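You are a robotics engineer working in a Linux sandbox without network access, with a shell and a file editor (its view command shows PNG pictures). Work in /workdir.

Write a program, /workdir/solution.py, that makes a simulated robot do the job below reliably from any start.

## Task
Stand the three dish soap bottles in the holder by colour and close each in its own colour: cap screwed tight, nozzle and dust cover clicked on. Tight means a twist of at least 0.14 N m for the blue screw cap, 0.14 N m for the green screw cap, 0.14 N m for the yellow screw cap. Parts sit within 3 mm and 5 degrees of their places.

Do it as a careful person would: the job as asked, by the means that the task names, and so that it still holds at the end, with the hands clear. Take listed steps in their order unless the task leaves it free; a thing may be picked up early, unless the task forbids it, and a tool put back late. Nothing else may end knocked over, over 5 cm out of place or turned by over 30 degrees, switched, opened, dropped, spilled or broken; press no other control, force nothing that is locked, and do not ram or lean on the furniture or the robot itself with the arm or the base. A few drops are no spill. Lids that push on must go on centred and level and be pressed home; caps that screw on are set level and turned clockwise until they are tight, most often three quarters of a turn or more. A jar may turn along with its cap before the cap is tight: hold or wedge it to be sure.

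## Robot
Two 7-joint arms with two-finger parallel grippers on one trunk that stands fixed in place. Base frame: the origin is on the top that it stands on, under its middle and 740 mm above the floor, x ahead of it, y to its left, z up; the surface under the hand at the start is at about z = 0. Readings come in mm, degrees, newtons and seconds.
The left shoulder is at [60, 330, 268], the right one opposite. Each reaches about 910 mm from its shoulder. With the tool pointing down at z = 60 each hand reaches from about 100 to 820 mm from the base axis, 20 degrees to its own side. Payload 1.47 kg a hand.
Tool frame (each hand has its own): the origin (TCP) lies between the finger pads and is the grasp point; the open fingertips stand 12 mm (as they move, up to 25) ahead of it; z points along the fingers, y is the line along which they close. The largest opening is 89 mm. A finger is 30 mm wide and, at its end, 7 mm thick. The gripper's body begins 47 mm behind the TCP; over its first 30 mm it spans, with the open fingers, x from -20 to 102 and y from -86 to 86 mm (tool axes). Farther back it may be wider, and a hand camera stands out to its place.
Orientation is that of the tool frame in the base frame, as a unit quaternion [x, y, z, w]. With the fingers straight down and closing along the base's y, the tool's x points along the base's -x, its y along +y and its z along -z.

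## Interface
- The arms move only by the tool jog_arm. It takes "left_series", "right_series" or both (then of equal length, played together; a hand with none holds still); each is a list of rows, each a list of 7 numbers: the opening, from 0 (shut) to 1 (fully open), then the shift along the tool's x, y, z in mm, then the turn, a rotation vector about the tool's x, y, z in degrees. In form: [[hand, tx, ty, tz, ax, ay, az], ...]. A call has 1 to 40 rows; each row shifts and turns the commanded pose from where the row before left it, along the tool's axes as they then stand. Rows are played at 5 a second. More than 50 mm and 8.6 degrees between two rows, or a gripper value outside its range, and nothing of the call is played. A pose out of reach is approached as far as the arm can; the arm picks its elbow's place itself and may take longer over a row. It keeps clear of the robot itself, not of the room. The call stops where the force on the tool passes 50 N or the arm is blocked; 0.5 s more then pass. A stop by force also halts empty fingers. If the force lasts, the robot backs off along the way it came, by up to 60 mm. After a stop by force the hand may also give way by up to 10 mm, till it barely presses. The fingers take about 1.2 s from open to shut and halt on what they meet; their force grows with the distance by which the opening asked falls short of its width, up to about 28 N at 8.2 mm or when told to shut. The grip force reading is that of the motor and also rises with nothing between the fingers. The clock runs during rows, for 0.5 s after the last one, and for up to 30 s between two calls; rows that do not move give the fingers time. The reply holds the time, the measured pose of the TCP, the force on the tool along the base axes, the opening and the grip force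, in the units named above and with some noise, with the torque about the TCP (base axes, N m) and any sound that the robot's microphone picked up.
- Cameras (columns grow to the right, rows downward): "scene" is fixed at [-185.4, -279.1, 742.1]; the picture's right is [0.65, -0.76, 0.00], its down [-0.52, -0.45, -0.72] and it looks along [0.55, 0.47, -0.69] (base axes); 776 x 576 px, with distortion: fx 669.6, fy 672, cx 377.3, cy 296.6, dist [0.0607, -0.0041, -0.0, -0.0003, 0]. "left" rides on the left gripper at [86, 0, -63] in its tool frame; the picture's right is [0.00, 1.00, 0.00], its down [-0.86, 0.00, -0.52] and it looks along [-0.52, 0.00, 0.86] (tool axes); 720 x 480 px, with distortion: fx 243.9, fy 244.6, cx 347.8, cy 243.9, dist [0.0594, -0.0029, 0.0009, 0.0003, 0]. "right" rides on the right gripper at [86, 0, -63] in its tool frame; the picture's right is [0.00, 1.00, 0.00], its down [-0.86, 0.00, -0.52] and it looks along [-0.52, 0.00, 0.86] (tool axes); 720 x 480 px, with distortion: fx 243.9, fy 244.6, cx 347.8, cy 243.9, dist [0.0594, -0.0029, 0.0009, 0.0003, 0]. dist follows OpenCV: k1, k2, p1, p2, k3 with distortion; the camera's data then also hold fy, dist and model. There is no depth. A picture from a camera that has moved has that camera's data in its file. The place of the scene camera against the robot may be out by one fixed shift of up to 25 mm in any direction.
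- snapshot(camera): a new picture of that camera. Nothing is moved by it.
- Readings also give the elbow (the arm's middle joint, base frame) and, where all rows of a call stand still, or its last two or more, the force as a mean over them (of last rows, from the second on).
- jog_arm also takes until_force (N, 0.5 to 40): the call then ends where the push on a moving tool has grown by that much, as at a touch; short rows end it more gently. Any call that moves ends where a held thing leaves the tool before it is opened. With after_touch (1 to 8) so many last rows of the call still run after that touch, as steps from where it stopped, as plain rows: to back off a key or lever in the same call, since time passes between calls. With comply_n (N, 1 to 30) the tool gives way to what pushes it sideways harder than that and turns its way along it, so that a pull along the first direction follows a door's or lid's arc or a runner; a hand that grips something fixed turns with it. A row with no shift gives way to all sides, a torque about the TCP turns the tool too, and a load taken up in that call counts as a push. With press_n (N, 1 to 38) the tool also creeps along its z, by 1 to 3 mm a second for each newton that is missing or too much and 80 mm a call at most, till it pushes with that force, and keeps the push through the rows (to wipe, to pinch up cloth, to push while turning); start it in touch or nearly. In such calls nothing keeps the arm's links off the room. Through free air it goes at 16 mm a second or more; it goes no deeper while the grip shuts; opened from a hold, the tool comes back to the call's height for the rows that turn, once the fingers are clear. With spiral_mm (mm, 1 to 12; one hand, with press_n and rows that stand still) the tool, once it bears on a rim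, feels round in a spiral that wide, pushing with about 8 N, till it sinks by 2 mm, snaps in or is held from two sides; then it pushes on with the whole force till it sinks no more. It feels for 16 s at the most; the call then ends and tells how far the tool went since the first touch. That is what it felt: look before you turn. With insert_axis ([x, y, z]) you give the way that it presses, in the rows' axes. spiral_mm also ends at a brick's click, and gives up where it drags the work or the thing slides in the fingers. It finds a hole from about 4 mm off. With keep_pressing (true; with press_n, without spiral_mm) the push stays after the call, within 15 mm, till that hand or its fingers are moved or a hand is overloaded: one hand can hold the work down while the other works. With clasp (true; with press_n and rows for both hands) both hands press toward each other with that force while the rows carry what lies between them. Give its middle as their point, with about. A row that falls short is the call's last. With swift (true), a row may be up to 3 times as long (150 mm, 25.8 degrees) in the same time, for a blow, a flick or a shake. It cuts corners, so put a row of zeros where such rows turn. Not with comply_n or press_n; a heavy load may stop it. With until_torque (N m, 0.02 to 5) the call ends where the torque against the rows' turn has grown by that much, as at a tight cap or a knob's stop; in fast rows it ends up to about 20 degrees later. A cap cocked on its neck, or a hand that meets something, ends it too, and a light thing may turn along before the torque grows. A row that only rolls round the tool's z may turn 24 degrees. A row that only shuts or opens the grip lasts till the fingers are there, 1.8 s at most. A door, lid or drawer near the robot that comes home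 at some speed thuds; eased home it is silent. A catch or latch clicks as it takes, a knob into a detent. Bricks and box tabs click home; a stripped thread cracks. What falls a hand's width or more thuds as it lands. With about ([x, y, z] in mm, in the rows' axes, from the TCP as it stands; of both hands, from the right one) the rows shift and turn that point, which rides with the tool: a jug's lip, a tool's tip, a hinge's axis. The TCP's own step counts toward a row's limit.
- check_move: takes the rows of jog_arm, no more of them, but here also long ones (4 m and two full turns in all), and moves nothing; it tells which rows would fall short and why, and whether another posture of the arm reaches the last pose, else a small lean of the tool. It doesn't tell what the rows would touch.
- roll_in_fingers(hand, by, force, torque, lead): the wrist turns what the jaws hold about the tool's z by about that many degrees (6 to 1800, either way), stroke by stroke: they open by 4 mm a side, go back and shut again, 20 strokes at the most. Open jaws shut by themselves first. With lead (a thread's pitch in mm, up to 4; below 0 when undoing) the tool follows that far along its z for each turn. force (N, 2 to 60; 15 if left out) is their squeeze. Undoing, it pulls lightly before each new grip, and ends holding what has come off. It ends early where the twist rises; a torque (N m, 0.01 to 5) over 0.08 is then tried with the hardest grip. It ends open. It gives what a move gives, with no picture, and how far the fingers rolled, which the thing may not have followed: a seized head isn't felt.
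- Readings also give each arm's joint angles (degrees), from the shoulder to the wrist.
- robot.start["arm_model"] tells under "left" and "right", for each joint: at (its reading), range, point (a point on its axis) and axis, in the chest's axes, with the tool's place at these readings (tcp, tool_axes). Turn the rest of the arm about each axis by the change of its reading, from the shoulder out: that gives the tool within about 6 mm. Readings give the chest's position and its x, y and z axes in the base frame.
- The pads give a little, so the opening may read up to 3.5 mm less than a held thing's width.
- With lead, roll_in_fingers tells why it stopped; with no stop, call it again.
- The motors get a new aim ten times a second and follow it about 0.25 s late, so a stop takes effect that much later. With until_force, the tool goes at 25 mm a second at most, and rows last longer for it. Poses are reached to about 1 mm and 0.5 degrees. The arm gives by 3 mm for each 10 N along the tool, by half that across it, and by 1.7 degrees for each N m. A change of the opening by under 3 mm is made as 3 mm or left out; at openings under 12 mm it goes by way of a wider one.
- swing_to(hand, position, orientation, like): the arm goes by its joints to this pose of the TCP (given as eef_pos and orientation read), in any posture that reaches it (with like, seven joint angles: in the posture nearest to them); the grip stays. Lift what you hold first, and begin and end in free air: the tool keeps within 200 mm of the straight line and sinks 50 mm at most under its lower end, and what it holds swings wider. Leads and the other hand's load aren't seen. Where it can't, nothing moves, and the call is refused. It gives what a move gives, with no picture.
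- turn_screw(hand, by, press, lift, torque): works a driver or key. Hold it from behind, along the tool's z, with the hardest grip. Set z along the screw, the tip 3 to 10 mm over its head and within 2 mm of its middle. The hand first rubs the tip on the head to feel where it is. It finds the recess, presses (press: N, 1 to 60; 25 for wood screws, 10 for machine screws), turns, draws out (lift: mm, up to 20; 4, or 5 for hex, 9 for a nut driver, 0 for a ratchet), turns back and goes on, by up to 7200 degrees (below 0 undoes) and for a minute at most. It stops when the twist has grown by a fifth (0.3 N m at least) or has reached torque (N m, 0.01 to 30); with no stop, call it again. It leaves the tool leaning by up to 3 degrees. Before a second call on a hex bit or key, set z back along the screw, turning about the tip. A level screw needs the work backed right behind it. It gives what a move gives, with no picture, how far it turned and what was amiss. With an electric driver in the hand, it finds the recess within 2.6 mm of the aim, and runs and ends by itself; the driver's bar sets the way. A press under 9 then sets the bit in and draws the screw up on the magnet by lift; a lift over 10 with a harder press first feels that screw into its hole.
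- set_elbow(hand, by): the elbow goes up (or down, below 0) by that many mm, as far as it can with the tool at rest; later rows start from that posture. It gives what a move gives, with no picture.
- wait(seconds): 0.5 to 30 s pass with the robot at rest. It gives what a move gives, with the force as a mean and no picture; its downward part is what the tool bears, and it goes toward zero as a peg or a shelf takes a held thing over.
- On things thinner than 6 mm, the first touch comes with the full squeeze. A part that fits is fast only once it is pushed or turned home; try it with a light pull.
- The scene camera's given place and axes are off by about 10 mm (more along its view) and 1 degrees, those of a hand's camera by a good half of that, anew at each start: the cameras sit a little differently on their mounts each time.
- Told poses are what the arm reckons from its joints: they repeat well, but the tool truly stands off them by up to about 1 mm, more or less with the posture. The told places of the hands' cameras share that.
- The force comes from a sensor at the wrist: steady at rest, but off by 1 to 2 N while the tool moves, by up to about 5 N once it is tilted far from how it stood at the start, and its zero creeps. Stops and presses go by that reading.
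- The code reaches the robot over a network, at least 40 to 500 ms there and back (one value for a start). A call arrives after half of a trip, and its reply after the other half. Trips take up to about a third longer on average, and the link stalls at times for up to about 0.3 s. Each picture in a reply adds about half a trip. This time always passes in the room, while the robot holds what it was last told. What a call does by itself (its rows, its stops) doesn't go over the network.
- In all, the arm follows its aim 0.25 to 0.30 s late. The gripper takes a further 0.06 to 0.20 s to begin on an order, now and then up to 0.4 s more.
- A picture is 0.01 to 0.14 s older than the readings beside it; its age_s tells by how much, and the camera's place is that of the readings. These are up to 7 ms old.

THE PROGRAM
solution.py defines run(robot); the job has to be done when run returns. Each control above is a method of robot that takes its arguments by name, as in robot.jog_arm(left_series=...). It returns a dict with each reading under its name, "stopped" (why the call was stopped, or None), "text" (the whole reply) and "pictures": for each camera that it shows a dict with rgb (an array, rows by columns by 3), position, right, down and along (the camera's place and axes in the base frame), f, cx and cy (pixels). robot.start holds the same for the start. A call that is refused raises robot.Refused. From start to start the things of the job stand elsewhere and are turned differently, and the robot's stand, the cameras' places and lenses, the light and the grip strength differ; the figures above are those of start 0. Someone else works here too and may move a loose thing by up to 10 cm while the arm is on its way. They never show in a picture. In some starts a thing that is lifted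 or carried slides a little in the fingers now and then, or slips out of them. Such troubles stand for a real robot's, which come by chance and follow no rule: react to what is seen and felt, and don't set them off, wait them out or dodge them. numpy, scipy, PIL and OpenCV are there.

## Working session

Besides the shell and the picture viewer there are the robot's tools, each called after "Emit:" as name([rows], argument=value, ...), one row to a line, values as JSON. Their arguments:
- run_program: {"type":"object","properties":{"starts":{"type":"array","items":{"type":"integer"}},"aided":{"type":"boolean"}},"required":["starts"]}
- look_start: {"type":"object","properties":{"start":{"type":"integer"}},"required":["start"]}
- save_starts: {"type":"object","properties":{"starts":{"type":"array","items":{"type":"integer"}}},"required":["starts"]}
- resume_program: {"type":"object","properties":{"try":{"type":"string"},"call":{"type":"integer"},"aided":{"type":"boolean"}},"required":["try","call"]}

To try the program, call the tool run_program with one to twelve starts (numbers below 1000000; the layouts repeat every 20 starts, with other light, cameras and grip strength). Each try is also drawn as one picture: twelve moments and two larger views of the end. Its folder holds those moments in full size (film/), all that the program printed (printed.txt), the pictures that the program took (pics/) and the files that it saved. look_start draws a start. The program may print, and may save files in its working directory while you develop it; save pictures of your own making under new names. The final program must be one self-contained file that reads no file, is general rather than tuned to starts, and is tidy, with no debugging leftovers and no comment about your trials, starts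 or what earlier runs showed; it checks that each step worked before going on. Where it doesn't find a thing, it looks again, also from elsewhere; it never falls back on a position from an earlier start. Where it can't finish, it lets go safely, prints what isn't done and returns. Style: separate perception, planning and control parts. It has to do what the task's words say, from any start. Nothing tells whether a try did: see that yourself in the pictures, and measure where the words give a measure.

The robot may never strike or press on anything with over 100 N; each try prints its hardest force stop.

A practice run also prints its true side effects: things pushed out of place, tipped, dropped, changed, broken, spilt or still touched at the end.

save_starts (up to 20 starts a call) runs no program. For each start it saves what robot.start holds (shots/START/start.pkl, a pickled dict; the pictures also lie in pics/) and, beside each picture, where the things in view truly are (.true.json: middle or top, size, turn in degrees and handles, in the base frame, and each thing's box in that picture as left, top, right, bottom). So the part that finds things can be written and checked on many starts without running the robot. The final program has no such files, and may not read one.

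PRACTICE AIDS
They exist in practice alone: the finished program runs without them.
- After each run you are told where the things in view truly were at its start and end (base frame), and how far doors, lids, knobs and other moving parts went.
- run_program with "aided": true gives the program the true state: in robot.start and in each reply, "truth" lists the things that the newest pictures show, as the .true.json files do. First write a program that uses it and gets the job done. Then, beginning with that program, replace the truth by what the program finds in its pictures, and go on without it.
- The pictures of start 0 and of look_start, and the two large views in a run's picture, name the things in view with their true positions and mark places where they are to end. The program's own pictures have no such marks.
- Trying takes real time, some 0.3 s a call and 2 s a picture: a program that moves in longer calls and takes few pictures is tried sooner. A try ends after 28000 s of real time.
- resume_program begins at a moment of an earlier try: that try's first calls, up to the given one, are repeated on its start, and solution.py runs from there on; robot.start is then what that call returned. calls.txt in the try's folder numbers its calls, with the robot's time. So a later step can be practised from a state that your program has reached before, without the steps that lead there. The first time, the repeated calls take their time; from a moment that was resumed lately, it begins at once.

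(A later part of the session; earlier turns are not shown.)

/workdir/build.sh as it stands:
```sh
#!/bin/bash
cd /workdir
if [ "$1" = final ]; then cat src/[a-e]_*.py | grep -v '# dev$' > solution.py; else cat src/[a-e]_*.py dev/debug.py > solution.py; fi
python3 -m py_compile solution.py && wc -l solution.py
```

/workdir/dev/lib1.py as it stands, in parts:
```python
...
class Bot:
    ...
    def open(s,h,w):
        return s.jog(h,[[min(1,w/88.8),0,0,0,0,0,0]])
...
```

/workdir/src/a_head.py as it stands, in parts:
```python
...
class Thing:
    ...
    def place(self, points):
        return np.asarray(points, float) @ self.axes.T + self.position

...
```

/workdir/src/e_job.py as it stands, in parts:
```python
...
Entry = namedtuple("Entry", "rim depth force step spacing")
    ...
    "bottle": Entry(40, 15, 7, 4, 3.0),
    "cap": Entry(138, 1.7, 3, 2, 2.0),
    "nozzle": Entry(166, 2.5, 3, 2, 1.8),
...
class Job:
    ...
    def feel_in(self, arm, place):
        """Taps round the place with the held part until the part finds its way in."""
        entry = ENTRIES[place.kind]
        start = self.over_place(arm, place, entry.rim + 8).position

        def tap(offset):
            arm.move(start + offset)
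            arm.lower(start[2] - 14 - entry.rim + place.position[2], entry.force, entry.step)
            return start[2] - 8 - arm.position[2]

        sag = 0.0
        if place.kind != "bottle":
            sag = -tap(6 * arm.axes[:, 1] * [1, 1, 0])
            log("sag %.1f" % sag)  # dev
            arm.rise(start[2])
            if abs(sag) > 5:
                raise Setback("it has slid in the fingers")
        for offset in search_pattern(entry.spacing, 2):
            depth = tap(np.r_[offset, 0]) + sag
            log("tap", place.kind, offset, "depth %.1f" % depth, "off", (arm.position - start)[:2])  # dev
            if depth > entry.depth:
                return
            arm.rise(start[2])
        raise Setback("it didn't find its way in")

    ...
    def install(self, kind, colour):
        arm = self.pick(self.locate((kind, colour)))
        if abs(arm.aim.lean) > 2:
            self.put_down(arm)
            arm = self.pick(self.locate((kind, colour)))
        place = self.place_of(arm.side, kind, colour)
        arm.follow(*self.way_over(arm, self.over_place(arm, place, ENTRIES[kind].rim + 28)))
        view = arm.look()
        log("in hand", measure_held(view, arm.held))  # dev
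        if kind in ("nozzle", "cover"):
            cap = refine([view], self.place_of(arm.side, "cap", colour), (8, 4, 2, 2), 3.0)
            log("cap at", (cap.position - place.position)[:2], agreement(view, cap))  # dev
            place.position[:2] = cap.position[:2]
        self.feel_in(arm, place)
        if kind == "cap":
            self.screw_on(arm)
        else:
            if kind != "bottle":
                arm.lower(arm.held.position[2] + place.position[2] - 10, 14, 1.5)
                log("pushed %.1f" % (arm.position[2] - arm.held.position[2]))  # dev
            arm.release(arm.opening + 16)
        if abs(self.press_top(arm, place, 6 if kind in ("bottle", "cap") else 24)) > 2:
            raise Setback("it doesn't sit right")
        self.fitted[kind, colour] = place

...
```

Emit:
run_program(starts=[9,18,19,0,3,4,5,6,7,8,10,12], aided=true)

```text
start 9: the simulator could not run this start; take another

start 18: the program ran to its end; ended at 799 s after 450 calls; force stops 0; side effects: pp yellow cap is still touched; picture: runs/017_start18/film.png
truly, at the start (base frame, mm): blue dish soap bottle middle [403.0, -222.0, 69.0], turned 128.0 degrees; green dish soap bottle middle [378.0, 221.0, 69.0], turned -98.0 degrees; yellow dish soap bottle middle [315.0, 290.0, 69.0], turned -88.0 degrees; blue screw cap middle [62.0, 211.0, 18.0], turned -164.0 degrees; blue nozzle middle [241.0, -147.0, 9.0], turned 179.0 degrees; blue dust cover middle [153.0, -1.0, 13.0], turned -149.0 degrees; green screw cap middle [271.0, -243.0, 18.0], turned 94.0 degrees; green nozzle middle [214.0, 160.0, 9.0], turned -160.0 degrees; green dust cover middle [254.0, 24.0, 13.0], turned -67.0 degrees; yellow screw cap middle [255.0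, 95.0, 18.0], turned -54.0 degrees; yellow nozzle middle [206.0, 26.0, 9.0], turned 109.0 degrees; yellow dust cover middle [250.0, 271.0, 13.0], turned 38.0 degrees; leaflet middle [576.0, 7.0, 133.0], turned -91.0 degrees; pump barrel middle [360.0, -335.0, 42.0], turned -90.0 degrees; ball cage middle [270.0, -335.0, 9.0], turned -90.0 degrees; gasket middle [337.0, -425.0, 19.0], turned -90.0 degrees
truly, at the end (base frame, mm): blue dish soap bottle middle [339.0, 84.0, 77.0], turned -90.0 degrees; green dish soap bottle middle [341.0, 0.0, 77.0], turned -90.0 degrees; yellow dish soap bottle middle [340.0, -84.0, 77.0], turned -90.0 degrees; blue screw cap middle [271.0, 190.0, 18.0], turned -65.0 degrees; blue nozzle middle [241.0, -147.0, 9.0], turned 179.0 degrees; blue dust cover middle [153.0, -1.0, 13.0], turned -149.0 degrees; green screw cap middle [231.0, -40.0, 18.0], turned 12.0 degrees; green nozzle middle [214.0, 160.0, 9.0], turned -160.0 degrees; green dust cover middle [254.0, 24.0, 13.0], turned -67.0 degrees; yellow screw cap middle [342.0, -599.0, 370.0], turned -104.0 degrees; yellow nozzle middle [206.0, 26.0, 9.0], turned 109.0 degrees; yellow dust cover middle [250.0, 271.0, 13.0], turned 38.0 degrees; piston middle [360.0, -660.0, 38.0], turned -90.0 degrees; leaflet middle [569.0, -590.0, 133.0], turned -90.0 degrees; gasket middle [337.0, -425.0, 19.0], turned -90.0 degrees; valve ball middle [275.0, -425.0, 19.0], turned -90.0 degrees
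blue screw cap: it has slid in the fingers
blue screw cap: it has slid in the fingers
blue screw cap: it has slid in the fingers
blue screw cap: it has slid in the fingers
blue screw cap: it has slid in the fingers
green screw cap: it has slid in the fingers
green screw cap: it has slid in the fingers
green screw cap: it has slid in the fingers
green screw cap: it has slid in the fingers
green screw cap: it has slid in the fingers
yellow screw cap: it has slid in the fingers
yellow screw cap: it slipped out of the fingers
yellow screw cap: it didn't find its way in
yellow screw cap: it has slid in the fingers
yellow screw cap: it has slid in the fingers

start 19: the simulator could not run this start; take another

start 0: the simulator could not run this start; take another

start 3: the simulator could not run this start; take another

start 4: the program ran to its end; ended at 648 s after 365 calls; force stops 0; side effects: pp yellow cap is still touched; picture: runs/017_start4/film.png
truly, at the start (base frame, mm): blue dish soap bottle middle [429.0, -148.0, 69.0], turned -94.0 degrees; green dish soap bottle middle [312.0, 287.0, 69.0], turned -88.0 degrees; yellow dish soap bottle middle [419.0, 355.0, 69.0], turned 16.0 degrees; blue screw cap middle [186.0, 284.0, 18.0], turned 6.0 degrees; blue nozzle middle [287.0, -67.0, 9.0], turned 145.0 degrees; blue dust cover middle [322.0, 67.0, 13.0], turned -161.0 degrees; green screw cap middle [330.0, -167.0, 18.0], turned 24.0 degrees; green nozzle middle [201.0, 44.0, 9.0], turned -110.0 degrees; green dust cover middle [254.0, 3.0, 13.0], turned 31.0 degrees; yellow screw cap middle [333.0, 215.0, 18.0], turned 174.0 degrees; yellow nozzle middle [325.0, 13.0, 9.0], turned 15.0 degrees; yellow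 dust cover middle [208.0, 170.0, 13.0], turned 160.0 degrees; leaflet middle [595.0, 54.0, 133.0], turned -80.0 degrees; pump barrel middle [410.0, -285.0, 42.0], turned -90.0 degrees; ball cage middle [320.0, -285.0, 9.0], turned -90.0 degrees; gasket middle [387.0, -375.0, 19.0], turned -90.0 degrees
truly, at the end (base frame, mm): blue dish soap bottle middle [390.0, 136.0, 77.0], turned -90.0 degrees; green dish soap bottle middle [391.0, 50.0, 77.0], turned -90.0 degrees; yellow dish soap bottle middle [390.0, -34.0, 77.0], turned -90.0 degrees; blue screw cap middle [270.0, 131.0, 18.0], turned -166.0 degrees; blue nozzle middle [287.0, -67.0, 9.0], turned 145.0 degrees; blue dust cover middle [322.0, 67.0, 13.0], turned -161.0 degrees; green screw cap middle [250.0, 71.0, 18.0], turned 61.0 degrees; green nozzle middle [201.0, 44.0, 9.0], turned -110.0 degrees; green dust cover middle [254.0, 3.0, 13.0], turned 31.0 degrees; yellow screw cap middle [340.0, -601.0, 371.0], turned -41.0 degrees; yellow nozzle middle [325.0, 13.0, 9.0], turned 15.0 degrees; yellow dust cover middle [208.0, 170.0, 13.0], turned 160.0 degrees; piston middle [410.0, -610.0, 38.0], turned -90.0 degrees; leaflet middle [619.0, -540.0, 133.0], turned -90.0 degrees; valve ball middle [325.0, -375.0, 19.0], turned -90.0 degrees; gasket middle [387.0, -375.0, 19.0], turned -90.0 degrees
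blue screw cap: it isn't where it was
blue screw cap: it has slid in the fingers
blue screw cap: it has slid in the fingers
blue screw cap: it has slid in the fingers
blue screw cap: it has slid in the fingers
green screw cap: it has slid in the fingers
green screw cap: it has slid in the fingers
green screw cap: it has slid in the fingers
green screw cap: it has slid in the fingers
green screw cap: it has slid in the fingers
yellow screw cap: it has slid in the fingers
yellow screw cap: it has slid in the fingers
yellow screw cap: it has slid in the fingers
yellow screw cap: it has slid in the fingers
yellow screw cap: it has slid in the fingers

start 5: the simulator could not run this start; take another

start 6: the program ran to its end; ended at 754 s after 373 calls; force stops 0; side effects: pp yellow cap is still touched; picture: runs/017_start6/film.png
truly, at the start (base frame, mm): blue dish soap bottle middle [360.0, -172.0, 69.0], turned -100.0 degrees; green dish soap bottle middle [375.0, 293.0, 69.0], turned -79.0 degrees; yellow dish soap bottle middle [452.0, 342.0, 69.0], turned -109.0 degrees; blue screw cap middle [309.0, 273.0, 18.0], turned -113.0 degrees; blue nozzle middle [307.0, -84.0, 9.0], turned 10.0 degrees; blue dust cover middle [262.0, 130.0, 13.0], turned -79.0 degrees; green screw cap middle [237.0, -172.0, 18.0], turned 160.0 degrees; green nozzle middle [145.0, 87.0, 9.0], turned 1.0 degrees; green dust cover middle [318.0, 159.0, 13.0], turned 111.0 degrees; yellow screw cap middle [205.0, 84.0, 18.0], turned 145.0 degrees; yellow nozzle middle [268.0, -85.0, 9.0], turned -19.0 degrees; yellow dust cover middle [245.0, 250.0, 13.0], turned -168.0 degrees; pump barrel middle [410.0, -285.0, 42.0], turned -90.0 degrees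; ball cage middle [320.0, -285.0, 9.0], turned -90.0 degrees; gasket middle [387.0, -375.0, 19.0], turned -90.0 degrees; valve ball middle [325.0, -375.0, 19.0], turned -90.0 degrees
truly, at the end (base frame, mm): blue dish soap bottle middle [390.0, 135.0, 77.0], turned -90.0 degrees; green dish soap bottle middle [391.0, 50.0, 77.0], turned 90.0 degrees; yellow dish soap bottle middle [391.0, -36.0, 77.0], turned -90.0 degrees; blue screw cap middle [310.0, 231.0, 18.0], turned -56.0 degrees; blue nozzle middle [307.0, -84.0, 9.0], turned 10.0 degrees; blue dust cover middle [262.0, 130.0, 13.0], turned -79.0 degrees; green screw cap middle [280.0, 10.0, 18.0], turned 90.0 degrees; green nozzle middle [145.0, 87.0, 9.0], turned 1.0 degrees; green dust cover middle [318.0, 159.0, 13.0], turned 111.0 degrees; yellow screw cap middle [340.0, -600.0, 368.0], turned 35.0 degrees; yellow nozzle middle [268.0, -85.0, 9.0], turned -19.0 degrees; yellow dust cover middle [245.0, 250.0, 13.0], turned -168.0 degrees; piston middle [410.0, -610.0, 38.0], turned -90.0 degrees; leaflet middle [619.0, -540.0, 133.0], turned -90.0 degrees; valve ball middle [325.0, -375.0, 19.0], turned -90.0 degrees; gasket middle [387.0, -375.0, 19.0], turned -90.0 degrees
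blue screw cap: it has slid in the fingers
blue screw cap: it has slid in the fingers
blue screw cap: it has slid in the fingers
blue screw cap: it has slid in the fingers
blue screw cap: it has slid in the fingers
green screw cap: it has slid in the fingers
green screw cap: it has slid in the fingers
green screw cap: it has slid in the fingers
green screw cap: it has slid in the fingers
green screw cap: it has slid in the fingers
yellow screw cap: it has slid in the fingers
yellow screw cap: it has slid in the fingers
yellow screw cap: it has slid in the fingers
yellow screw cap: it has slid in the fingers
yellow screw cap: it has slid in the fingers

start 7: the program ran to its end; ended at 723 s after 376 calls; force stops 0; side effects: pp yellow cap is still touched; picture: runs/017_start7/film.png
truly, at the start (base frame, mm): blue dish soap bottle middle [378.0, -255.0, 69.0], turned -122.0 degrees; green dish soap bottle middle [383.0, 232.0, 69.0], turned -168.0 degrees; yellow dish soap bottle middle [330.0, 318.0, 69.0], turned 61.0 degrees; blue screw cap middle [235.0, 273.0, 18.0], turned -96.0 degrees; blue nozzle middle [149.0, -141.0, 9.0], turned -40.0 degrees; blue dust cover middle [173.0, 3.0, 13.0], turned 84.0 degrees; green screw cap middle [256.0, -247.0, 18.0], turned 11.0 degrees; green nozzle middle [274.0, 163.0, 9.0], turned -91.0 degrees; green dust cover middle [204.0, -49.0, 13.0], turned 171.0 degrees; yellow screw cap middle [300.0, 231.0, 18.0], turned -113.0 degrees; yellow nozzle middle [237.0, 0.0, 9.0], turned 27.0 degrees; leaflet middle [567.0, 107.0, 133.0], turned -87.0 degrees; pump barrel middle [360.0, -335.0, 42.0], turned -90.0 degrees; ball cage middle [270.0, -335.0, 9.0], turned -90.0 degrees; gasket middle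 [337.0, -425.0, 19.0], turned -90.0 degrees; valve ball middle [275.0, -425.0, 19.0], turned -90.0 degrees
truly, at the end (base frame, mm): blue dish soap bottle middle [340.0, 85.0, 77.0], turned -90.0 degrees; green dish soap bottle middle [341.0, 0.0, 77.0], turned -90.0 degrees; yellow dish soap bottle middle [340.0, -86.0, 77.0], turned 90.0 degrees; blue screw cap middle [220.0, 98.0, 18.0], turned -83.0 degrees; blue nozzle middle [149.0, -141.0, 9.0], turned -40.0 degrees; blue dust cover middle [173.0, 3.0, 13.0], turned 84.0 degrees; green screw cap middle [220.0, -118.0, 18.0], turned -78.0 degrees; green nozzle middle [274.0, 163.0, 9.0], turned -91.0 degrees; green dust cover middle [204.0, -49.0, 13.0], turned 171.0 degrees; yellow screw cap middle [340.0, -600.0, 368.0], turned 76.0 degrees; yellow nozzle middle [237.0, 0.0, 9.0], turned 27.0 degrees; yellow dust cover middle [160.0, 79.0, 13.0], turned -10.0 degrees; piston middle [360.0, -660.0, 38.0], turned -90.0 degrees; leaflet middle [569.0, -590.0, 133.0], turned -90.0 degrees; gasket middle [337.0, -425.0, 19.0], turned -90.0 degrees; valve ball middle [275.0, -425.0, 19.0], turned -90.0 degrees
blue bottle: it has shifted
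blue screw cap: it has slid in the fingers
blue screw cap: it has slid in the fingers
blue screw cap: it has slid in the fingers
blue screw cap: it has slid in the fingers
blue screw cap: it has slid in the fingers
green screw cap: it has slid in the fingers
green screw cap: it has slid in the fingers
green screw cap: it has slid in the fingers
green screw cap: it has slid in the fingers
green screw cap: it has slid in the fingers
yellow screw cap: it has slid in the fingers
yellow screw cap: it has slid in the fingers
yellow screw cap: it has slid in the fingers
yellow screw cap: it has slid in the fingers
yellow screw cap: it has slid in the fingers

start 8: the program ran to its end; ended at 850 s after 375 calls; force stops 0; side effects: pp yellow cap is still touched; picture: runs/017_start8/film.png
truly, at the start (base frame, mm): blue dish soap bottle middle [323.0, -189.0, 69.0], turned -141.0 degrees; green dish soap bottle middle [350.0, 245.0, 69.0], turned -109.0 degrees; yellow dish soap bottle middle [379.0, 337.0, 69.0], turned 33.0 degrees; blue screw cap middle [273.0, 336.0, 18.0], turned -169.0 degrees; blue nozzle middle [228.0, -40.0, 9.0], turned 69.0 degrees; blue dust cover middle [117.0, 49.0, 13.0], turned -1.0 degrees; green screw cap middle [247.0, -178.0, 18.0], turned -121.0 degrees; green nozzle middle [175.0, 58.0, 9.0], turned -12.0 degrees; green dust cover middle [226.0, 25.0, 13.0], turned -118.0 degrees; yellow screw cap middle [283.0, 209.0, 18.0], turned -92.0 degrees; yellow nozzle middle [179.0, -4.0, 9.0], turned 57.0 degrees; yellow dust cover middle [237.0, 259.0, 13.0], turned -144.0 degrees; pump barrel middle [360.0, -335.0, 42.0], turned -90.0 degrees; leaflet middle [569.0, 60.0, 133.0], turned -90.0 degrees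; ball cage middle [270.0, -335.0, 9.0], turned -90.0 degrees; gasket middle [337.0, -425.0, 19.0], turned -90.0 degrees
truly, at the end (base frame, mm): blue dish soap bottle middle [340.0, 84.0, 77.0], turned -90.0 degrees; green dish soap bottle middle [341.0, 0.0, 77.0], turned -90.0 degrees; yellow dish soap bottle middle [340.0, -84.0, 77.0], turned 90.0 degrees; blue screw cap middle [231.0, 130.0, 18.0], turned -101.0 degrees; blue nozzle middle [228.0, -40.0, 9.0], turned 69.0 degrees; blue dust cover middle [117.0, 49.0, 13.0], turned -1.0 degrees; green screw cap middle [220.0, -99.0, 18.0], turned -121.0 degrees; green nozzle middle [175.0, 58.0, 9.0], turned -12.0 degrees; green dust cover middle [226.0, 25.0, 13.0], turned -118.0 degrees; yellow screw cap middle [338.0, -601.0, 369.0], turned -7.0 degrees; yellow nozzle middle [179.0, -4.0, 9.0], turned 57.0 degrees; yellow dust cover middle [237.0, 259.0, 13.0], turned -144.0 degrees; piston middle [360.0, -660.0, 38.0], turned -90.0 degrees; leaflet middle [569.0, -590.0, 133.0], turned -90.0 degrees; gasket middle [337.0, -425.0, 19.0], turned -90.0 degrees; valve ball middle [275.0, -425.0, 19.0], turned -90.0 degrees
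blue screw cap: it has slid in the fingers
blue screw cap: it has slid in the fingers
blue screw cap: it has slid in the fingers
blue screw cap: it has slid in the fingers
blue screw cap: it has slid in the fingers
green screw cap: it has slid in the fingers
green screw cap: it has slid in the fingers
green screw cap: it has slid in the fingers
green screw cap: it has slid in the fingers
green screw cap: it has slid in the fingers
yellow screw cap: it has slid in the fingers
yellow screw cap: it has slid in the fingers
yellow screw cap: it has slid in the fingers
yellow screw cap: it has slid in the fingers
yellow screw cap: it has slid in the fingers

start 10: the simulator could not run this start; take another

start 12: the program ran to its end; ended at 728 s after 374 calls; force stops 0; side effects: pp yellow cap is still touched; picture: runs/017_start12/film.png
truly, at the start (base frame, mm): blue dish soap bottle middle [313.0, -228.0, 69.0], turned 118.0 degrees; green dish soap bottle middle [419.0, 147.0, 69.0], turned -64.0 degrees; yellow dish soap bottle middle [486.0, 306.0, 69.0], turned -104.0 degrees; blue screw cap middle [281.0, 330.0, 18.0], turned -106.0 degrees; blue nozzle middle [198.0, -95.0, 9.0], turned -86.0 degrees; blue dust cover middle [218.0, 113.0, 13.0], turned 53.0 degrees; green screw cap middle [244.0, -143.0, 18.0], turned 78.0 degrees; green nozzle middle [258.0, 174.0, 9.0], turned -70.0 degrees; green dust cover middle [264.0, 50.0, 13.0], turned 129.0 degrees; yellow screw cap middle [326.0, 207.0, 18.0], turned -31.0 degrees; yellow nozzle middle [202.0, 43.0, 9.0], turned 50.0 degrees; yellow dust cover middle [267.0, 252.0, 13.0], turned -130.0 degrees; leaflet middle [576.0, -11.0, 133.0], turned -92.0 degrees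; pump barrel middle [360.0, -335.0, 42.0], turned -90.0 degrees; ball cage middle [270.0, -335.0, 9.0], turned -90.0 degrees
truly, at the end (base frame, mm): blue dish soap bottle middle [340.0, 86.0, 77.0], turned 90.0 degrees; green dish soap bottle middle [340.0, -1.0, 77.0], turned 90.0 degrees; yellow dish soap bottle middle [340.0, -85.0, 77.0], turned -90.0 degrees; blue screw cap middle [400.0, 210.0, 18.0], turned 124.0 degrees; blue nozzle middle [198.0, -95.0, 9.0], turned -86.0 degrees; blue dust cover middle [218.0, 113.0, 13.0], turned 53.0 degrees; green screw cap middle [220.0, -19.0, 18.0], turned 19.0 degrees; green nozzle middle [258.0, 174.0, 9.0], turned -70.0 degrees; green dust cover middle [264.0, 50.0, 13.0], turned 129.0 degrees; yellow screw cap middle [341.0, -600.0, 369.0], turned -92.0 degrees; yellow nozzle middle [202.0, 43.0, 9.0], turned 50.0 degrees; yellow dust cover middle [267.0, 252.0, 13.0], turned -130.0 degrees; piston middle [360.0, -660.0, 38.0], turned -90.0 degrees; leaflet middle [569.0, -590.0, 133.0], turned -90.0 degrees; gasket middle [337.0, -425.0, 19.0], turned -90.0 degrees; valve ball middle [275.0, -425.0, 19.0], turned -90.0 degrees
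blue screw cap: it has slid in the fingers
blue screw cap: it has slid in the fingers
blue screw cap: it has slid in the fingers
blue screw cap: it has slid in the fingers
blue screw cap: it has slid in the fingers
green screw cap: it has slid in the fingers
green screw cap: it has slid in the fingers
green screw cap: it has slid in the fingers
green screw cap: it has slid in the fingers
green screw cap: it has slid in the fingers
yellow screw cap: it has slid in the fingers
yellow screw cap: it has slid in the fingers
yellow screw cap: it has slid in the fingers
yellow screw cap: it has slid in the fingers
yellow screw cap: it has slid in the fingers
```

```bash
cd /workdir; grep -h '^sag' runs/017_start*/log.txt | sort | uniq -c | sort -k3 -n | tr '\n' ';'; echo; grep -m1 -B6 -A2 '^sag' runs/017_start4/log.txt | cut -c1-330; ls runs | grep 017; grep -n -B8 -A14 'slipped' runs/017_start18/log.txt | cut -c1-260
```

```text
      1 sag -2.3;      1 sag 5.0;      1 sag 6.2;      1 sag 7.5;      1 sag 7.6;      3 sag 7.7;      7 sag 7.8;     20 sag 7.9;     24 sag 8.0;     12 sag 8.1;     12 sag 8.2;      3 sag 8.3;      2 sag 8.4;
in hand (array([-0.2, -0.7, -0.7, -0.7]), (np.float64(0.8671875), np.float64(0.7477477477477478)))
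117 jog_ l 233.3  [390.8, 134.4, 195.7] yaw89.8 F [0.1, 0.2, 0.1] Tz 0.01 w 30.5 27.9 q [34, -14, -3, 137, -1, 57, -59] 
118 snap left [('blue screw cap', [391.0, 135.0, 184.0], 0)]
in hand (array([-0.7, -0.1, -0.4, -0.8]), (np.float64(0.8671875), np.float64(0.9009009009009009)))
119 jog_ l 235.4  [384.8, 134.6, 175.5] yaw89.8 F [0.1, 0.1, 0.5] Tz -0.01 w 30.5 27.8 q [34, -14, -2, 140, -1, 53, -58] 
120 jog_ l 236.7 {'until_force': 3} [385.1, 134.6, 175.5] yaw89.8 F [-0.4, 0.3, 0.6] Tz 0.01 w 30.5 27.9 q [34, -14, -2, 140, -1, 53, -58] ['stopped in row 3 (left hand): the force on the tool changed by as much as was asked']
sag 7.9
121 jog_ l 238.0  [385.2, 134.6, 175.5] yaw89.8 F [-0.2, 0.0, 0.4] Tz 0.01 w 30.5 27.7 q [34, -14, -2, 140, -1, 53, -58] 
SETBACK cap blue it has slid in the fingers
017_start0
017_start10
017_start12
017_start18
017_start19
017_start3
017_start4
017_start5
017_start6
017_start7
017_start8
017_start9
499-337 jog_ r 617.2 {'until_force': 5} [387.3, -202.5, 29.1] yaw-110.0 F [-0.2, -0.1, 0.0] Tz -0.01 w 48.4 0.0 q [22, 3, -1, 154, 0, 24, -49] 
500-338 snap right 
501-confirm cap yellow sight 1.00 share 0.96 [ 387.5 -202.2    0. ] [ 387.8 -202.1    0. ] yaw -94.8 -94.8
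502-339 jog_ r 619.5  [387.4, -202.4, 29.3] yaw-110.0 F [-0.2, -0.1, -0.1] Tz 0.0 w 30.7 28.0 q [22, 3, -1, 154, 0, 24, -49] 
503-held [ 0.4  0.  29.3] 30.935736473936295 30.7
504-340 snap right [('yellow screw cap', [388.0, -201.0, 18.0], 0)]
505-in hand (array([ 3.8, -1.5, -0.5, -1. ]), (np.float64(0.8473282442748091), np.float64(0.7297297297297297)))
506-341 jog_ r 622.9  [338.1, -95.2, 200.4] yaw-91.6 F [-0.1, -0.2, 0.0] Tz -0.01 w 0.0 15.8 q [31, -19, 8, 140, 3, 58, -51] ['heard: thud', 'stopped in row 10 (right hand): the held thing left the tool']
507:SETBACK cap yellow it slipped out of the fingers
508-===== cap yellow
509-342 jog_ r 625.0  [338.4, -94.9, 339.9] yaw-91.6 F [-0.1, -0.3, -0.2] Tz -0.01 w 0.0 15.8 q [31, -22, 7, 120, 3, 82, -51] 
510-343 swin r 627.4 {'position': [380.0, -230.0, 340.0]} [380.1, -230.3, 339.7] yaw180.0 F [-0.2, -0.2, -0.2] Tz -0.01 w 0.0 15.6 q [16, -28, 1, 125, 1, 83, 17] 
511-344 snap right [('yellow screw cap', [329.0, -192.0, 18.0], 0)]
512-345 swin r 629.6 {'position': [230.0, -110.0, 340.0]} [229.6, -110.3, 339.6] yaw-179.8 F [-0.2, -0.2, -0.1] Tz -0.01 w 0.0 15.6 q [50, -39, 2, 132, 1, 87, 51] 
513-346 snap right 
514-347 swin r 634.6 {'position': [300.0, -90.0, 340.0]} [300.2, -89.5, 340.1] yaw0.2 F [-0.2, 0.0, -0.1] Tz -0.02 w 0.0 15.6 q [45, -27, 0, 124, 0, 83, -135] 
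515-348 snap right 
516-recognise 2.1 ('cap', 'yellow', array([ 326.6, -192.9,    0. ]), 0)
517-grasp Grasp(side='right', pose=Pose(position=array([ 326.6, -192.9,   29.3]), yaw=220, lean=0), opening=49, clearance=np.float64(17.644436377878446), cost=np.float64(0.6719723262272879))
518-349 swin r 639.4 {'position': [326.6371469605811, -192.8691539544554, 340.0]} [327.0, -192.9, 339.8] yaw-139.8 F [-0.2, -0.3, -0.1] Tz 0.0 w 0.0 15.4 q [26, -35, 0, 130, 0, 85, -14] 
519-350 check r ['every row is in reach']
520-351 jog_ r 642.2  [326.4, -193.2, 86.2] yaw-140.1 F [-0.3, -0.4, 0.0] Tz 0.0 w 49.3 0.1 q [26, -18, 2, 162, 1, 36, -13] 
521-352 snap right 
```

```bash
cd /workdir && python3 - <<'E'
p='src/e_job.py'; s=open(p).read()
s=s.replace('"cap": Entry(138, 1.7, 3, 2, 2.0)','"cap": Entry(146, 6.5, 3, 2, 2.0)')
s=s.replace('''        if place.kind != "bottle":
            sag =''','''        if place.kind in ("nozzle", "cover"):
            sag =''')
s=s.replace("ENTRIES[kind].rim + 28","ENTRIES[kind].rim + 22")
open(p,'w').write(s)
E
./build.sh; cat runs/017_start9/printed.txt | tail -3; rm -rf runs/017_start{0,10,19,3,5,9}; du -sh runs; df -h /workdir | tail -1
```

```text
1145 solution.py
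1.1G	runs
/dev/vda        252G  2.6G   79G   4% /
```

Emit:
run_program(starts=[9,18,19,0,3,5,10], aided=true)

```text
start 9: the program ran to its end; ended at 719 s after 332 calls; force stops 0; side effects: none; picture: runs/018_start9/film.png
truly, at the start (base frame, mm): blue dish soap bottle middle [395.0, -202.0, 69.0], turned -133.0 degrees; green dish soap bottle middle [440.0, 266.0, 69.0], turned 178.0 degrees; yellow dish soap bottle middle [367.0, 336.0, 69.0], turned 100.0 degrees; blue screw cap middle [170.0, 293.0, 18.0], turned 40.0 degrees; blue nozzle middle [262.0, -139.0, 9.0], turned 13.0 degrees; blue dust cover middle [222.0, 51.0, 13.0], turned 5.0 degrees; green screw cap middle [347.0, -126.0, 18.0], turned -128.0 degrees; green nozzle middle [294.0, 134.0, 9.0], turned 105.0 degrees; green dust cover middle [288.0, 91.0, 13.0], turned -145.0 degrees; yellow screw cap middle [286.0, 274.0, 18.0], turned -70.0 degrees; yellow nozzle middle [275.0, -4.0, 9.0], turned 144.0 degrees; yellow dust cover middle [216.0, 125.0, 13.0], turned 25.0 degrees; pump barrel middle [410.0, -285.0, 42.0], turned -90.0 degrees; leaflet middle [590.0, 55.0, 133.0], turned -93.0 degrees; ball cage middle [320.0, -285.0, 9.0], turned -90.0 degrees; gasket middle [387.0, -375.0, 19.0], turned -90.0 degrees
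truly, at the end (base frame, mm): blue dish soap bottle middle [390.0, 136.0, 77.0], turned -90.0 degrees; green dish soap bottle middle [390.0, 50.0, 77.0], turned 90.0 degrees; yellow dish soap bottle middle [390.0, -35.0, 77.0], turned 90.0 degrees; blue screw cap middle [390.0, 136.0, 148.0], turned 160.0 degrees; blue dust cover middle [390.0, 136.0, 161.0], turned 24.0 degrees; green screw cap middle [390.0, 50.0, 148.0], turned -129.0 degrees; green nozzle middle [390.0, 50.0, 161.0], turned 105.0 degrees; green dust cover middle [390.0, 50.0, 161.0], turned -165.0 degrees; yellow screw cap middle [390.0, -35.0, 148.0], turned 34.0 degrees; yellow nozzle middle [390.0, -35.0, 161.0], turned 172.0 degrees; yellow dust cover middle [390.0, -35.0, 161.0], turned 45.0 degrees; piston middle [410.0, -610.0, 38.0], turned -90.0 degrees; leaflet middle [619.0, -540.0, 133.0], turned -90.0 degrees; valve ball middle [325.0, -375.0, 19.0], turned -90.0 degrees; gasket middle [387.0, -375.0, 19.0], turned -90.0 degrees
blue bottle: it slipped out of the fingers

start 18: the program ran to its end; ended at 700 s after 338 calls; force stops 0; side effects: none; picture: runs/018_start18/film.png
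truly, at the start (base frame, mm): blue dish soap bottle middle [403.0, -222.0, 69.0], turned 128.0 degrees; green dish soap bottle middle [378.0, 221.0, 69.0], turned -98.0 degrees; yellow dish soap bottle middle [315.0, 290.0, 69.0], turned -88.0 degrees; blue screw cap middle [62.0, 211.0, 18.0], turned -164.0 degrees; blue nozzle middle [241.0, -147.0, 9.0], turned 179.0 degrees; blue dust cover middle [153.0, -1.0, 13.0], turned -149.0 degrees; green screw cap middle [271.0, -243.0, 18.0], turned 94.0 degrees; green nozzle middle [214.0, 160.0, 9.0], turned -160.0 degrees; green dust cover middle [254.0, 24.0, 13.0], turned -67.0 degrees; yellow screw cap middle [255.0, 95.0, 18.0], turned -54.0 degrees; yellow nozzle middle [206.0, 26.0, 9.0], turned 109.0 degrees; yellow dust cover middle [250.0, 271.0, 13.0], turned 38.0 degrees; leaflet middle [576.0, 7.0, 133.0], turned -91.0 degrees; pump barrel middle [360.0, -335.0, 42.0], turned -90.0 degrees; ball cage middle [270.0, -335.0, 9.0], turned -90.0 degrees; gasket middle [337.0, -425.0, 19.0], turned -90.0 degrees
truly, at the end (base frame, mm): blue dish soap bottle middle [340.0, 85.0, 77.0], turned -90.0 degrees; green dish soap bottle middle [340.0, 0.0, 77.0], turned -90.0 degrees; yellow dish soap bottle middle [340.0, -85.0, 77.0], turned -90.0 degrees; blue screw cap middle [340.0, 85.0, 148.0], turned 31.0 degrees; blue nozzle middle [340.0, 85.0, 161.0], turned -161.0 degrees; blue dust cover middle [340.0, 85.0, 161.0], turned 139.0 degrees; green screw cap middle [340.0, 0.0, 148.0], turned -85.0 degrees; green nozzle middle [340.0, 0.0, 161.0], turned -141.0 degrees; green dust cover middle [340.0, 0.0, 161.0], turned -147.0 degrees; yellow screw cap middle [340.0, -85.0, 148.0], turned 49.0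 degrees; yellow dust cover middle [340.0, -85.0, 161.0], turned 78.0 degrees; piston middle [360.0, -660.0, 38.0], turned -90.0 degrees; leaflet middle [569.0, -590.0, 133.0], turned -90.0 degrees; gasket middle [337.0, -425.0, 19.0], turned -90.0 degrees; valve ball middle [275.0, -425.0, 19.0], turned -90.0 degrees; pump barrel middle [360.0, -335.0, 42.0], turned -90.0 degrees

start 19: the program ran to its end; ended at 743 s after 312 calls; force stops 0; side effects: none; picture: runs/018_start19/film.png
truly, at the start (base frame, mm): blue dish soap bottle middle [503.0, -157.0, 69.0], turned 69.0 degrees; green dish soap bottle middle [336.0, 201.0, 69.0], turned -85.0 degrees; yellow dish soap bottle middle [359.0, 316.0, 69.0], turned 7.0 degrees; blue screw cap middle [264.0, 312.0, 18.0], turned 149.0 degrees; blue nozzle middle [233.0, -200.0, 9.0], turned 16.0 degrees; blue dust cover middle [265.0, -16.0, 13.0], turned -72.0 degrees; green screw cap middle [286.0, -205.0, 18.0], turned 146.0 degrees; green nozzle middle [209.0, 74.0, 9.0], turned -128.0 degrees; green dust cover middle [165.0, 9.0, 13.0], turned -74.0 degrees; yellow screw cap middle [218.0, 183.0, 18.0], turned 121.0 degrees; yellow nozzle middle [159.0, -38.0, 9.0], turned -7.0 degrees; yellow dust cover middle [169.0, 301.0, 13.0], turned 175.0 degrees; leaflet middle [538.0, 116.0, 133.0], turned -95.0 degrees; pump barrel middle [360.0, -335.0, 42.0], turned -90.0 degrees; ball cage middle [270.0, -335.0, 9.0], turned -90.0 degrees; gasket middle [337.0, -425.0, 19.0], turned -90.0 degrees
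truly, at the end (base frame, mm): blue dish soap bottle middle [339.0, 85.0, 77.0], turned -90.0 degrees; green dish soap bottle middle [340.0, 0.0, 77.0], turned 90.0 degrees; yellow dish soap bottle middle [340.0, -85.0, 77.0], turned 90.0 degrees; blue screw cap middle [339.0, 85.0, 148.0], turned -42.0 degrees; blue dust cover middle [339.0, 85.0, 161.0], turned 17.0 degrees; green screw cap middle [340.0, 0.0, 148.0], turned 26.0 degrees; green dust cover middle [340.0, 0.0, 161.0], turned -15.0 degrees; yellow screw cap middle [340.0, -85.0, 148.0], turned -41.0 degrees; yellow nozzle middle [340.0, -85.0, 161.0], turned -7.0 degrees; yellow dust cover middle [340.0, -85.0, 161.0], turned 135.0 degrees; piston middle [360.0, -660.0, 38.0], turned -90.0 degrees; leaflet middle [569.0, -590.0, 133.0], turned -90.0 degrees; gasket middle [337.0, -425.0, 19.0], turned -90.0 degrees; valve ball middle [275.0, -425.0, 19.0], turned -90.0 degrees; pump barrel middle [360.0, -335.0, 42.0], turned -90.0 degrees

start 0: the program ran to its end; ended at 699 s after 309 calls; force stops 0; side effects: none; picture: runs/018_start0/film.png
truly, at the start (base frame, mm): blue dish soap bottle middle [261.0, -121.0, 69.0], turned -115.0 degrees; green dish soap bottle middle [413.0, 267.0, 69.0], turned 55.0 degrees; yellow dish soap bottle middle [382.0, 373.0, 69.0], turned -43.0 degrees; blue screw cap middle [311.0, 326.0, 18.0], turned -68.0 degrees; blue nozzle middle [165.0, -101.0, 9.0], turned 86.0 degrees; blue dust cover middle [155.0, 150.0, 13.0], turned -84.0 degrees; green screw cap middle [431.0, -169.0, 18.0], turned -109.0 degrees; green nozzle middle [90.0, 109.0, 9.0], turned 19.0 degrees; green dust cover middle [226.0, 80.0, 13.0], turned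 13.0 degrees; yellow screw cap middle [313.0, 198.0, 18.0], turned -101.0 degrees; yellow nozzle middle [289.0, -46.0, 9.0], turned -115.0 degrees; yellow dust cover middle [253.0, 180.0, 13.0], turned -158.0 degrees; pump barrel middle [410.0, -285.0, 42.0], turned -90.0 degrees; ball cage middle [320.0, -285.0, 9.0], turned -90.0 degrees; leaflet middle [617.0, 144.0, 133.0], turned -86.0 degrees; gasket middle [387.0, -375.0, 19.0], turned -90.0 degrees
truly, at the end (base frame, mm): blue dish soap bottle middle [390.0, 135.0, 77.0], turned -91.0 degrees; green dish soap bottle middle [390.0, 50.0, 77.0], turned 89.0 degrees; yellow dish soap bottle middle [390.0, -35.0, 77.0], turned -92.0 degrees; blue screw cap middle [390.0, 135.0, 148.0], turned 30.0 degrees; blue dust cover middle [390.0, 135.0, 161.0], turned -77.0 degrees; green screw cap middle [390.0, 50.0, 148.0], turned 149.0 degrees; green dust cover middle [390.0, 50.0, 161.0], turned 34.0 degrees; yellow screw cap middle [390.0, -35.0, 148.0], turned 175.0 degrees; yellow nozzle middle [390.0, -35.0, 161.0], turned -98.0 degrees; yellow dust cover middle [390.0, -35.0, 161.0], turned 157.0 degrees; piston middle [410.0, -610.0, 38.0], turned -90.0 degrees; valve ball middle [325.0, -375.0, 19.0], turned -90.0 degrees; gasket middle [387.0, -375.0, 19.0], turned -90.0 degrees
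yellow bottle: it isn't where it was

start 3: the program ran to its end; ended at 709 s after 306 calls; force stops 0; side effects: none; picture: runs/018_start3/film.png
truly, at the start (base frame, mm): blue dish soap bottle middle [391.0, -188.0, 69.0], turned 40.0 degrees; green dish soap bottle middle [429.0, 157.0, 69.0], turned 101.0 degrees; yellow dish soap bottle middle [389.0, 251.0, 69.0], turned 170.0 degrees; blue screw cap middle [364.0, 326.0, 18.0], turned -153.0 degrees; blue nozzle middle [235.0, -265.0, 9.0], turned -166.0 degrees; blue dust cover middle [156.0, -17.0, 13.0], turned -150.0 degrees; green screw cap middle [263.0, -133.0, 18.0], turned -92.0 degrees; green nozzle middle [262.0, 230.0, 9.0], turned -56.0 degrees; green dust cover middle [257.0, 78.0, 13.0], turned -49.0 degrees; yellow screw cap middle [283.0, 168.0, 18.0], turned -113.0 degrees; yellow nozzle middle [265.0, -10.0, 9.0], turned -90.0 degrees; yellow dust cover middle [328.0, 227.0, 13.0], turned -170.0 degrees; leaflet middle [573.0, 40.0, 133.0], turned -91.0 degrees; pump barrel middle [360.0, -335.0, 42.0], turned -90.0 degrees; ball cage middle [270.0, -335.0, 9.0], turned -90.0 degrees; gasket middle [337.0, -425.0, 19.0], turned -90.0 degrees
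truly, at the end (base frame, mm): blue dish soap bottle middle [340.0, 85.0, 77.0], turned 91.0 degrees; green dish soap bottle middle [340.0, 0.0, 77.0], turned 90.0 degrees; yellow dish soap bottle middle [340.0, -85.0, 77.0], turned -90.0 degrees; blue screw cap middle [340.0, 85.0, 148.0], turned 28.0 degrees; blue dust cover middle [340.0, 85.0, 161.0], turned 169.0 degrees; green dust cover middle [340.0, 0.0, 161.0], turned 21.0 degrees; yellow screw cap middle [340.0, -85.0, 148.0], turned -122.0 degrees; yellow nozzle middle [340.0, -85.0, 161.0], turned 0.0 degrees; yellow dust cover middle [340.0, -85.0, 161.0], turned 126.0 degrees; piston middle [360.0, -660.0, 38.0], turned -90.0 degrees; leaflet middle [569.0, -590.0, 133.0], turned -90.0 degrees; gasket middle [337.0, -425.0, 19.0], turned -90.0 degrees; valve ball middle [275.0, -425.0, 19.0], turned -90.0 degrees; pump barrel middle [360.0, -335.0, 42.0], turned -90.0 degrees
green bottle: it isn't where it was

start 5: the program crashed; ended at 290 s after 171 calls; force stops 0; side effects: none; picture: runs/018_start5/film.png
truly, at the start (base frame, mm): blue dish soap bottle middle [467.0, -231.0, 69.0], turned -8.0 degrees; green dish soap bottle middle [368.0, 208.0, 69.0], turned -82.0 degrees; yellow dish soap bottle middle [300.0, 255.0, 69.0], turned -169.0 degrees; blue screw cap middle [188.0, 242.0, 18.0], turned -153.0 degrees; blue nozzle middle [243.0, -205.0, 9.0], turned -125.0 degrees; blue dust cover middle [209.0, 52.0, 13.0], turned 94.0 degrees; green screw cap middle [279.0, -268.0, 18.0], turned 163.0 degrees; green nozzle middle [233.0, 150.0, 9.0], turned 119.0 degrees; green dust cover middle [197.0, -65.0, 13.0], turned 42.0 degrees; yellow screw cap middle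 [302.0, 161.0, 18.0], turned -158.0 degrees; yellow nozzle middle [263.0, -72.0, 9.0], turned -127.0 degrees; yellow dust cover middle [72.0, 203.0, 13.0], turned 14.0 degrees; leaflet middle [556.0, 46.0, 133.0], turned -83.0 degrees; pump barrel middle [360.0, -335.0, 42.0], turned -90.0 degrees; ball cage middle [270.0, -335.0, 9.0], turned -90.0 degrees; gasket middle [337.0, -425.0, 19.0], turned -90.0 degrees
truly, at the end (base frame, mm): blue dish soap bottle middle [340.0, 86.0, 77.0], turned 90.0 degrees; green dish soap bottle middle [340.0, -1.0, 77.0], turned 90.0 degrees; yellow dish soap bottle middle [340.0, -86.0, 77.0], turned 90.0 degrees; blue screw cap middle [270.0, 260.0, 18.0], turned -144.0 degrees; blue nozzle middle [243.0, -205.0, 9.0], turned -125.0 degrees; blue dust cover middle [209.0, 52.0, 13.0], turned 94.0 degrees; green nozzle middle [233.0, 150.0, 9.0], turned 119.0 degrees; green dust cover middle [197.0, -65.0, 13.0], turned 42.0 degrees; yellow screw cap middle [302.0, 161.0, 18.0], turned -158.0 degrees; yellow nozzle middle [263.0, -72.0, 9.0], turned -127.0 degrees; yellow dust cover middle [72.0, 203.0, 13.0], turned 14.0 degrees; leaflet middle [556.0, 46.0, 133.0], turned -83.0 degrees
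blue screw cap: it isn't where it was
blue screw cap: the right arm didn't get through
blue screw cap: the right arm didn't get through
blue screw cap: the right arm didn't get through
blue screw cap: the right arm didn't get through
green screw cap: no hand can get at it
green screw cap: no hand can get at it
green screw cap: no hand can get at it
green screw cap: no hand can get at it
green screw cap: no hand can get at it
yellow screw cap: the right arm didn't get through
yellow screw cap: the right arm didn't get through
yellow screw cap: the right arm didn't get through
yellow screw cap: the right arm didn't get through
yellow screw cap: the right arm didn't get through
Traceback (most recent call last):
  File "solution.py", line 1142, in run
    try: _run(SPY)
         ~~~~^^^^^
  File "solution.py", line 1106, in run
    Job(robot).work()
    ~~~~~~~~~~~~~~~^^
  File "solution.py", line 1102, in work
    self.park(arm)
    ~~~~~~~~~^^^^^
  File "solution.py", line 831, in park
    self.travel(arm, Pose(np.array([340.0, 600 * arm.sign, 380]), 180, 0))
    ~~~~~~~~~~~^^^^^^^^^^^^^^^^^^^^^^^^^^^^^^^^^^^^^^^^^^^^^^^^^^^^^^^^^^^
  File "solution.py", line 826, in travel
    arm.follow(*self.way_up(arm, CLEAR_HEIGHT))
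    ~~~~~~~~~~^^^^^^^^^^^^^^^^^^^^^^^^^^^^^^^^^
  File "solution.py", line 726, in follow
    self.arrive(poses[-1], self.jog(self.rows_along(poses, 45) + self.rest_rows(1)))
    ~~~~~~~~~~~^^^^^^^^^^^^^^^^^^^^^^^^^^^^^^^^^^^^^^^^^^^^^^^^^^^^^^^^^^^^^^^^^^^^^
  File "solution.py", line 733, in arrive
    raise Setback(f"the {self.side} arm didn't get through")
<run_path>.Setback: the right arm didn't get through

start 10: the program crashed; ended at 746 s after 333 calls; force stops 0; side effects: none; picture: runs/018_start10/film.png
truly, at the start (base frame, mm): blue dish soap bottle middle [374.0, -205.0, 69.0], turned -21.0 degrees; green dish soap bottle middle [396.0, 251.0, 69.0], turned 71.0 degrees; yellow dish soap bottle middle [376.0, 372.0, 69.0], turned -17.0 degrees; blue screw cap middle [268.0, 346.0, 18.0], turned -20.0 degrees; blue nozzle middle [268.0, 58.0, 9.0], turned 71.0 degrees; blue dust cover middle [218.0, 101.0, 13.0], turned -7.0 degrees; green screw cap middle [270.0, -126.0, 18.0], turned 98.0 degrees; green nozzle middle [175.0, 169.0, 9.0], turned -105.0 degrees; green dust cover middle [182.0, -20.0, 13.0], turned 167.0 degrees; yellow screw cap middle [301.0, 269.0, 18.0], turned 166.0 degrees; yellow nozzle middle [271.0, 2.0, 9.0], turned -140.0 degrees; yellow dust cover middle [48.0, 150.0, 13.0], turned 8.0 degrees; leaflet middle [566.0, 92.0, 133.0], turned -91.0 degrees; pump barrel middle [360.0, -285.0, 42.0], turned -90.0 degrees; ball cage middle [270.0, -285.0, 9.0], turned -90.0 degrees; gasket middle [337.0, -375.0, 19.0], turned -90.0 degrees
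truly, at the end (base frame, mm): blue dish soap bottle middle [340.0, 135.0, 77.0], turned 91.0 degrees; green dish soap bottle middle [340.0, 50.0, 77.0], turned -92.0 degrees; yellow dish soap bottle middle [340.0, -35.0, 77.0], turned -91.0 degrees; blue screw cap middle [340.0, 135.0, 148.0], turned 95.0 degrees; blue dust cover middle [340.0, 135.0, 161.0], turned 13.0 degrees; green screw cap middle [340.0, 50.0, 148.0], turned -1.0 degrees; green nozzle middle [340.0, 50.0, 161.0], turned -96.0 degrees; green dust cover middle [340.0, 50.0, 161.0], turned 147.0 degrees; yellow screw cap middle [340.0, -35.0, 148.0], turned -111.0 degrees; yellow nozzle middle [340.0, -35.0, 161.0], turned -52.0 degrees; yellow dust cover middle [48.0, 150.0, 13.0], turned 8.0 degrees; leaflet middle [566.0, 92.0, 133.0], turned -91.0 degrees
yellow dust cover: the right arm didn't get through
yellow dust cover: no hand can get at it
yellow dust cover: no hand can get at it
yellow dust cover: no hand can get at it
yellow dust cover: no hand can get at it
Traceback (most recent call last):
  File "solution.py", line 1142, in run
    try: _run(SPY)
         ~~~~^^^^^
  File "solution.py", line 1106, in run
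    Job(robot).work()
    ~~~~~~~~~~~~~~~^^
  File "solution.py", line 1102, in work
    self.park(arm)
    ~~~~~~~~~^^^^^
  File "solution.py", line 831, in park
    self.travel(arm, Pose(np.array([340.0, 600 * arm.sign, 380]), 180, 0))
    ~~~~~~~~~~~^^^^^^^^^^^^^^^^^^^^^^^^^^^^^^^^^^^^^^^^^^^^^^^^^^^^^^^^^^^
  File "solution.py", line 826, in travel
    arm.follow(*self.way_up(arm, CLEAR_HEIGHT))
    ~~~~~~~~~~^^^^^^^^^^^^^^^^^^^^^^^^^^^^^^^^^
  File "solution.py", line 726, in follow
    self.arrive(poses[-1], self.jog(self.rows_along(poses, 45) + self.rest_rows(1)))
    ~~~~~~~~~~~^^^^^^^^^^^^^^^^^^^^^^^^^^^^^^^^^^^^^^^^^^^^^^^^^^^^^^^^^^^^^^^^^^^^^
  File "solution.py", line 733, in arrive
    raise Setback(f"the {self.side} arm didn't get through")
<run_path>.Setback: the right arm didn't get through
```

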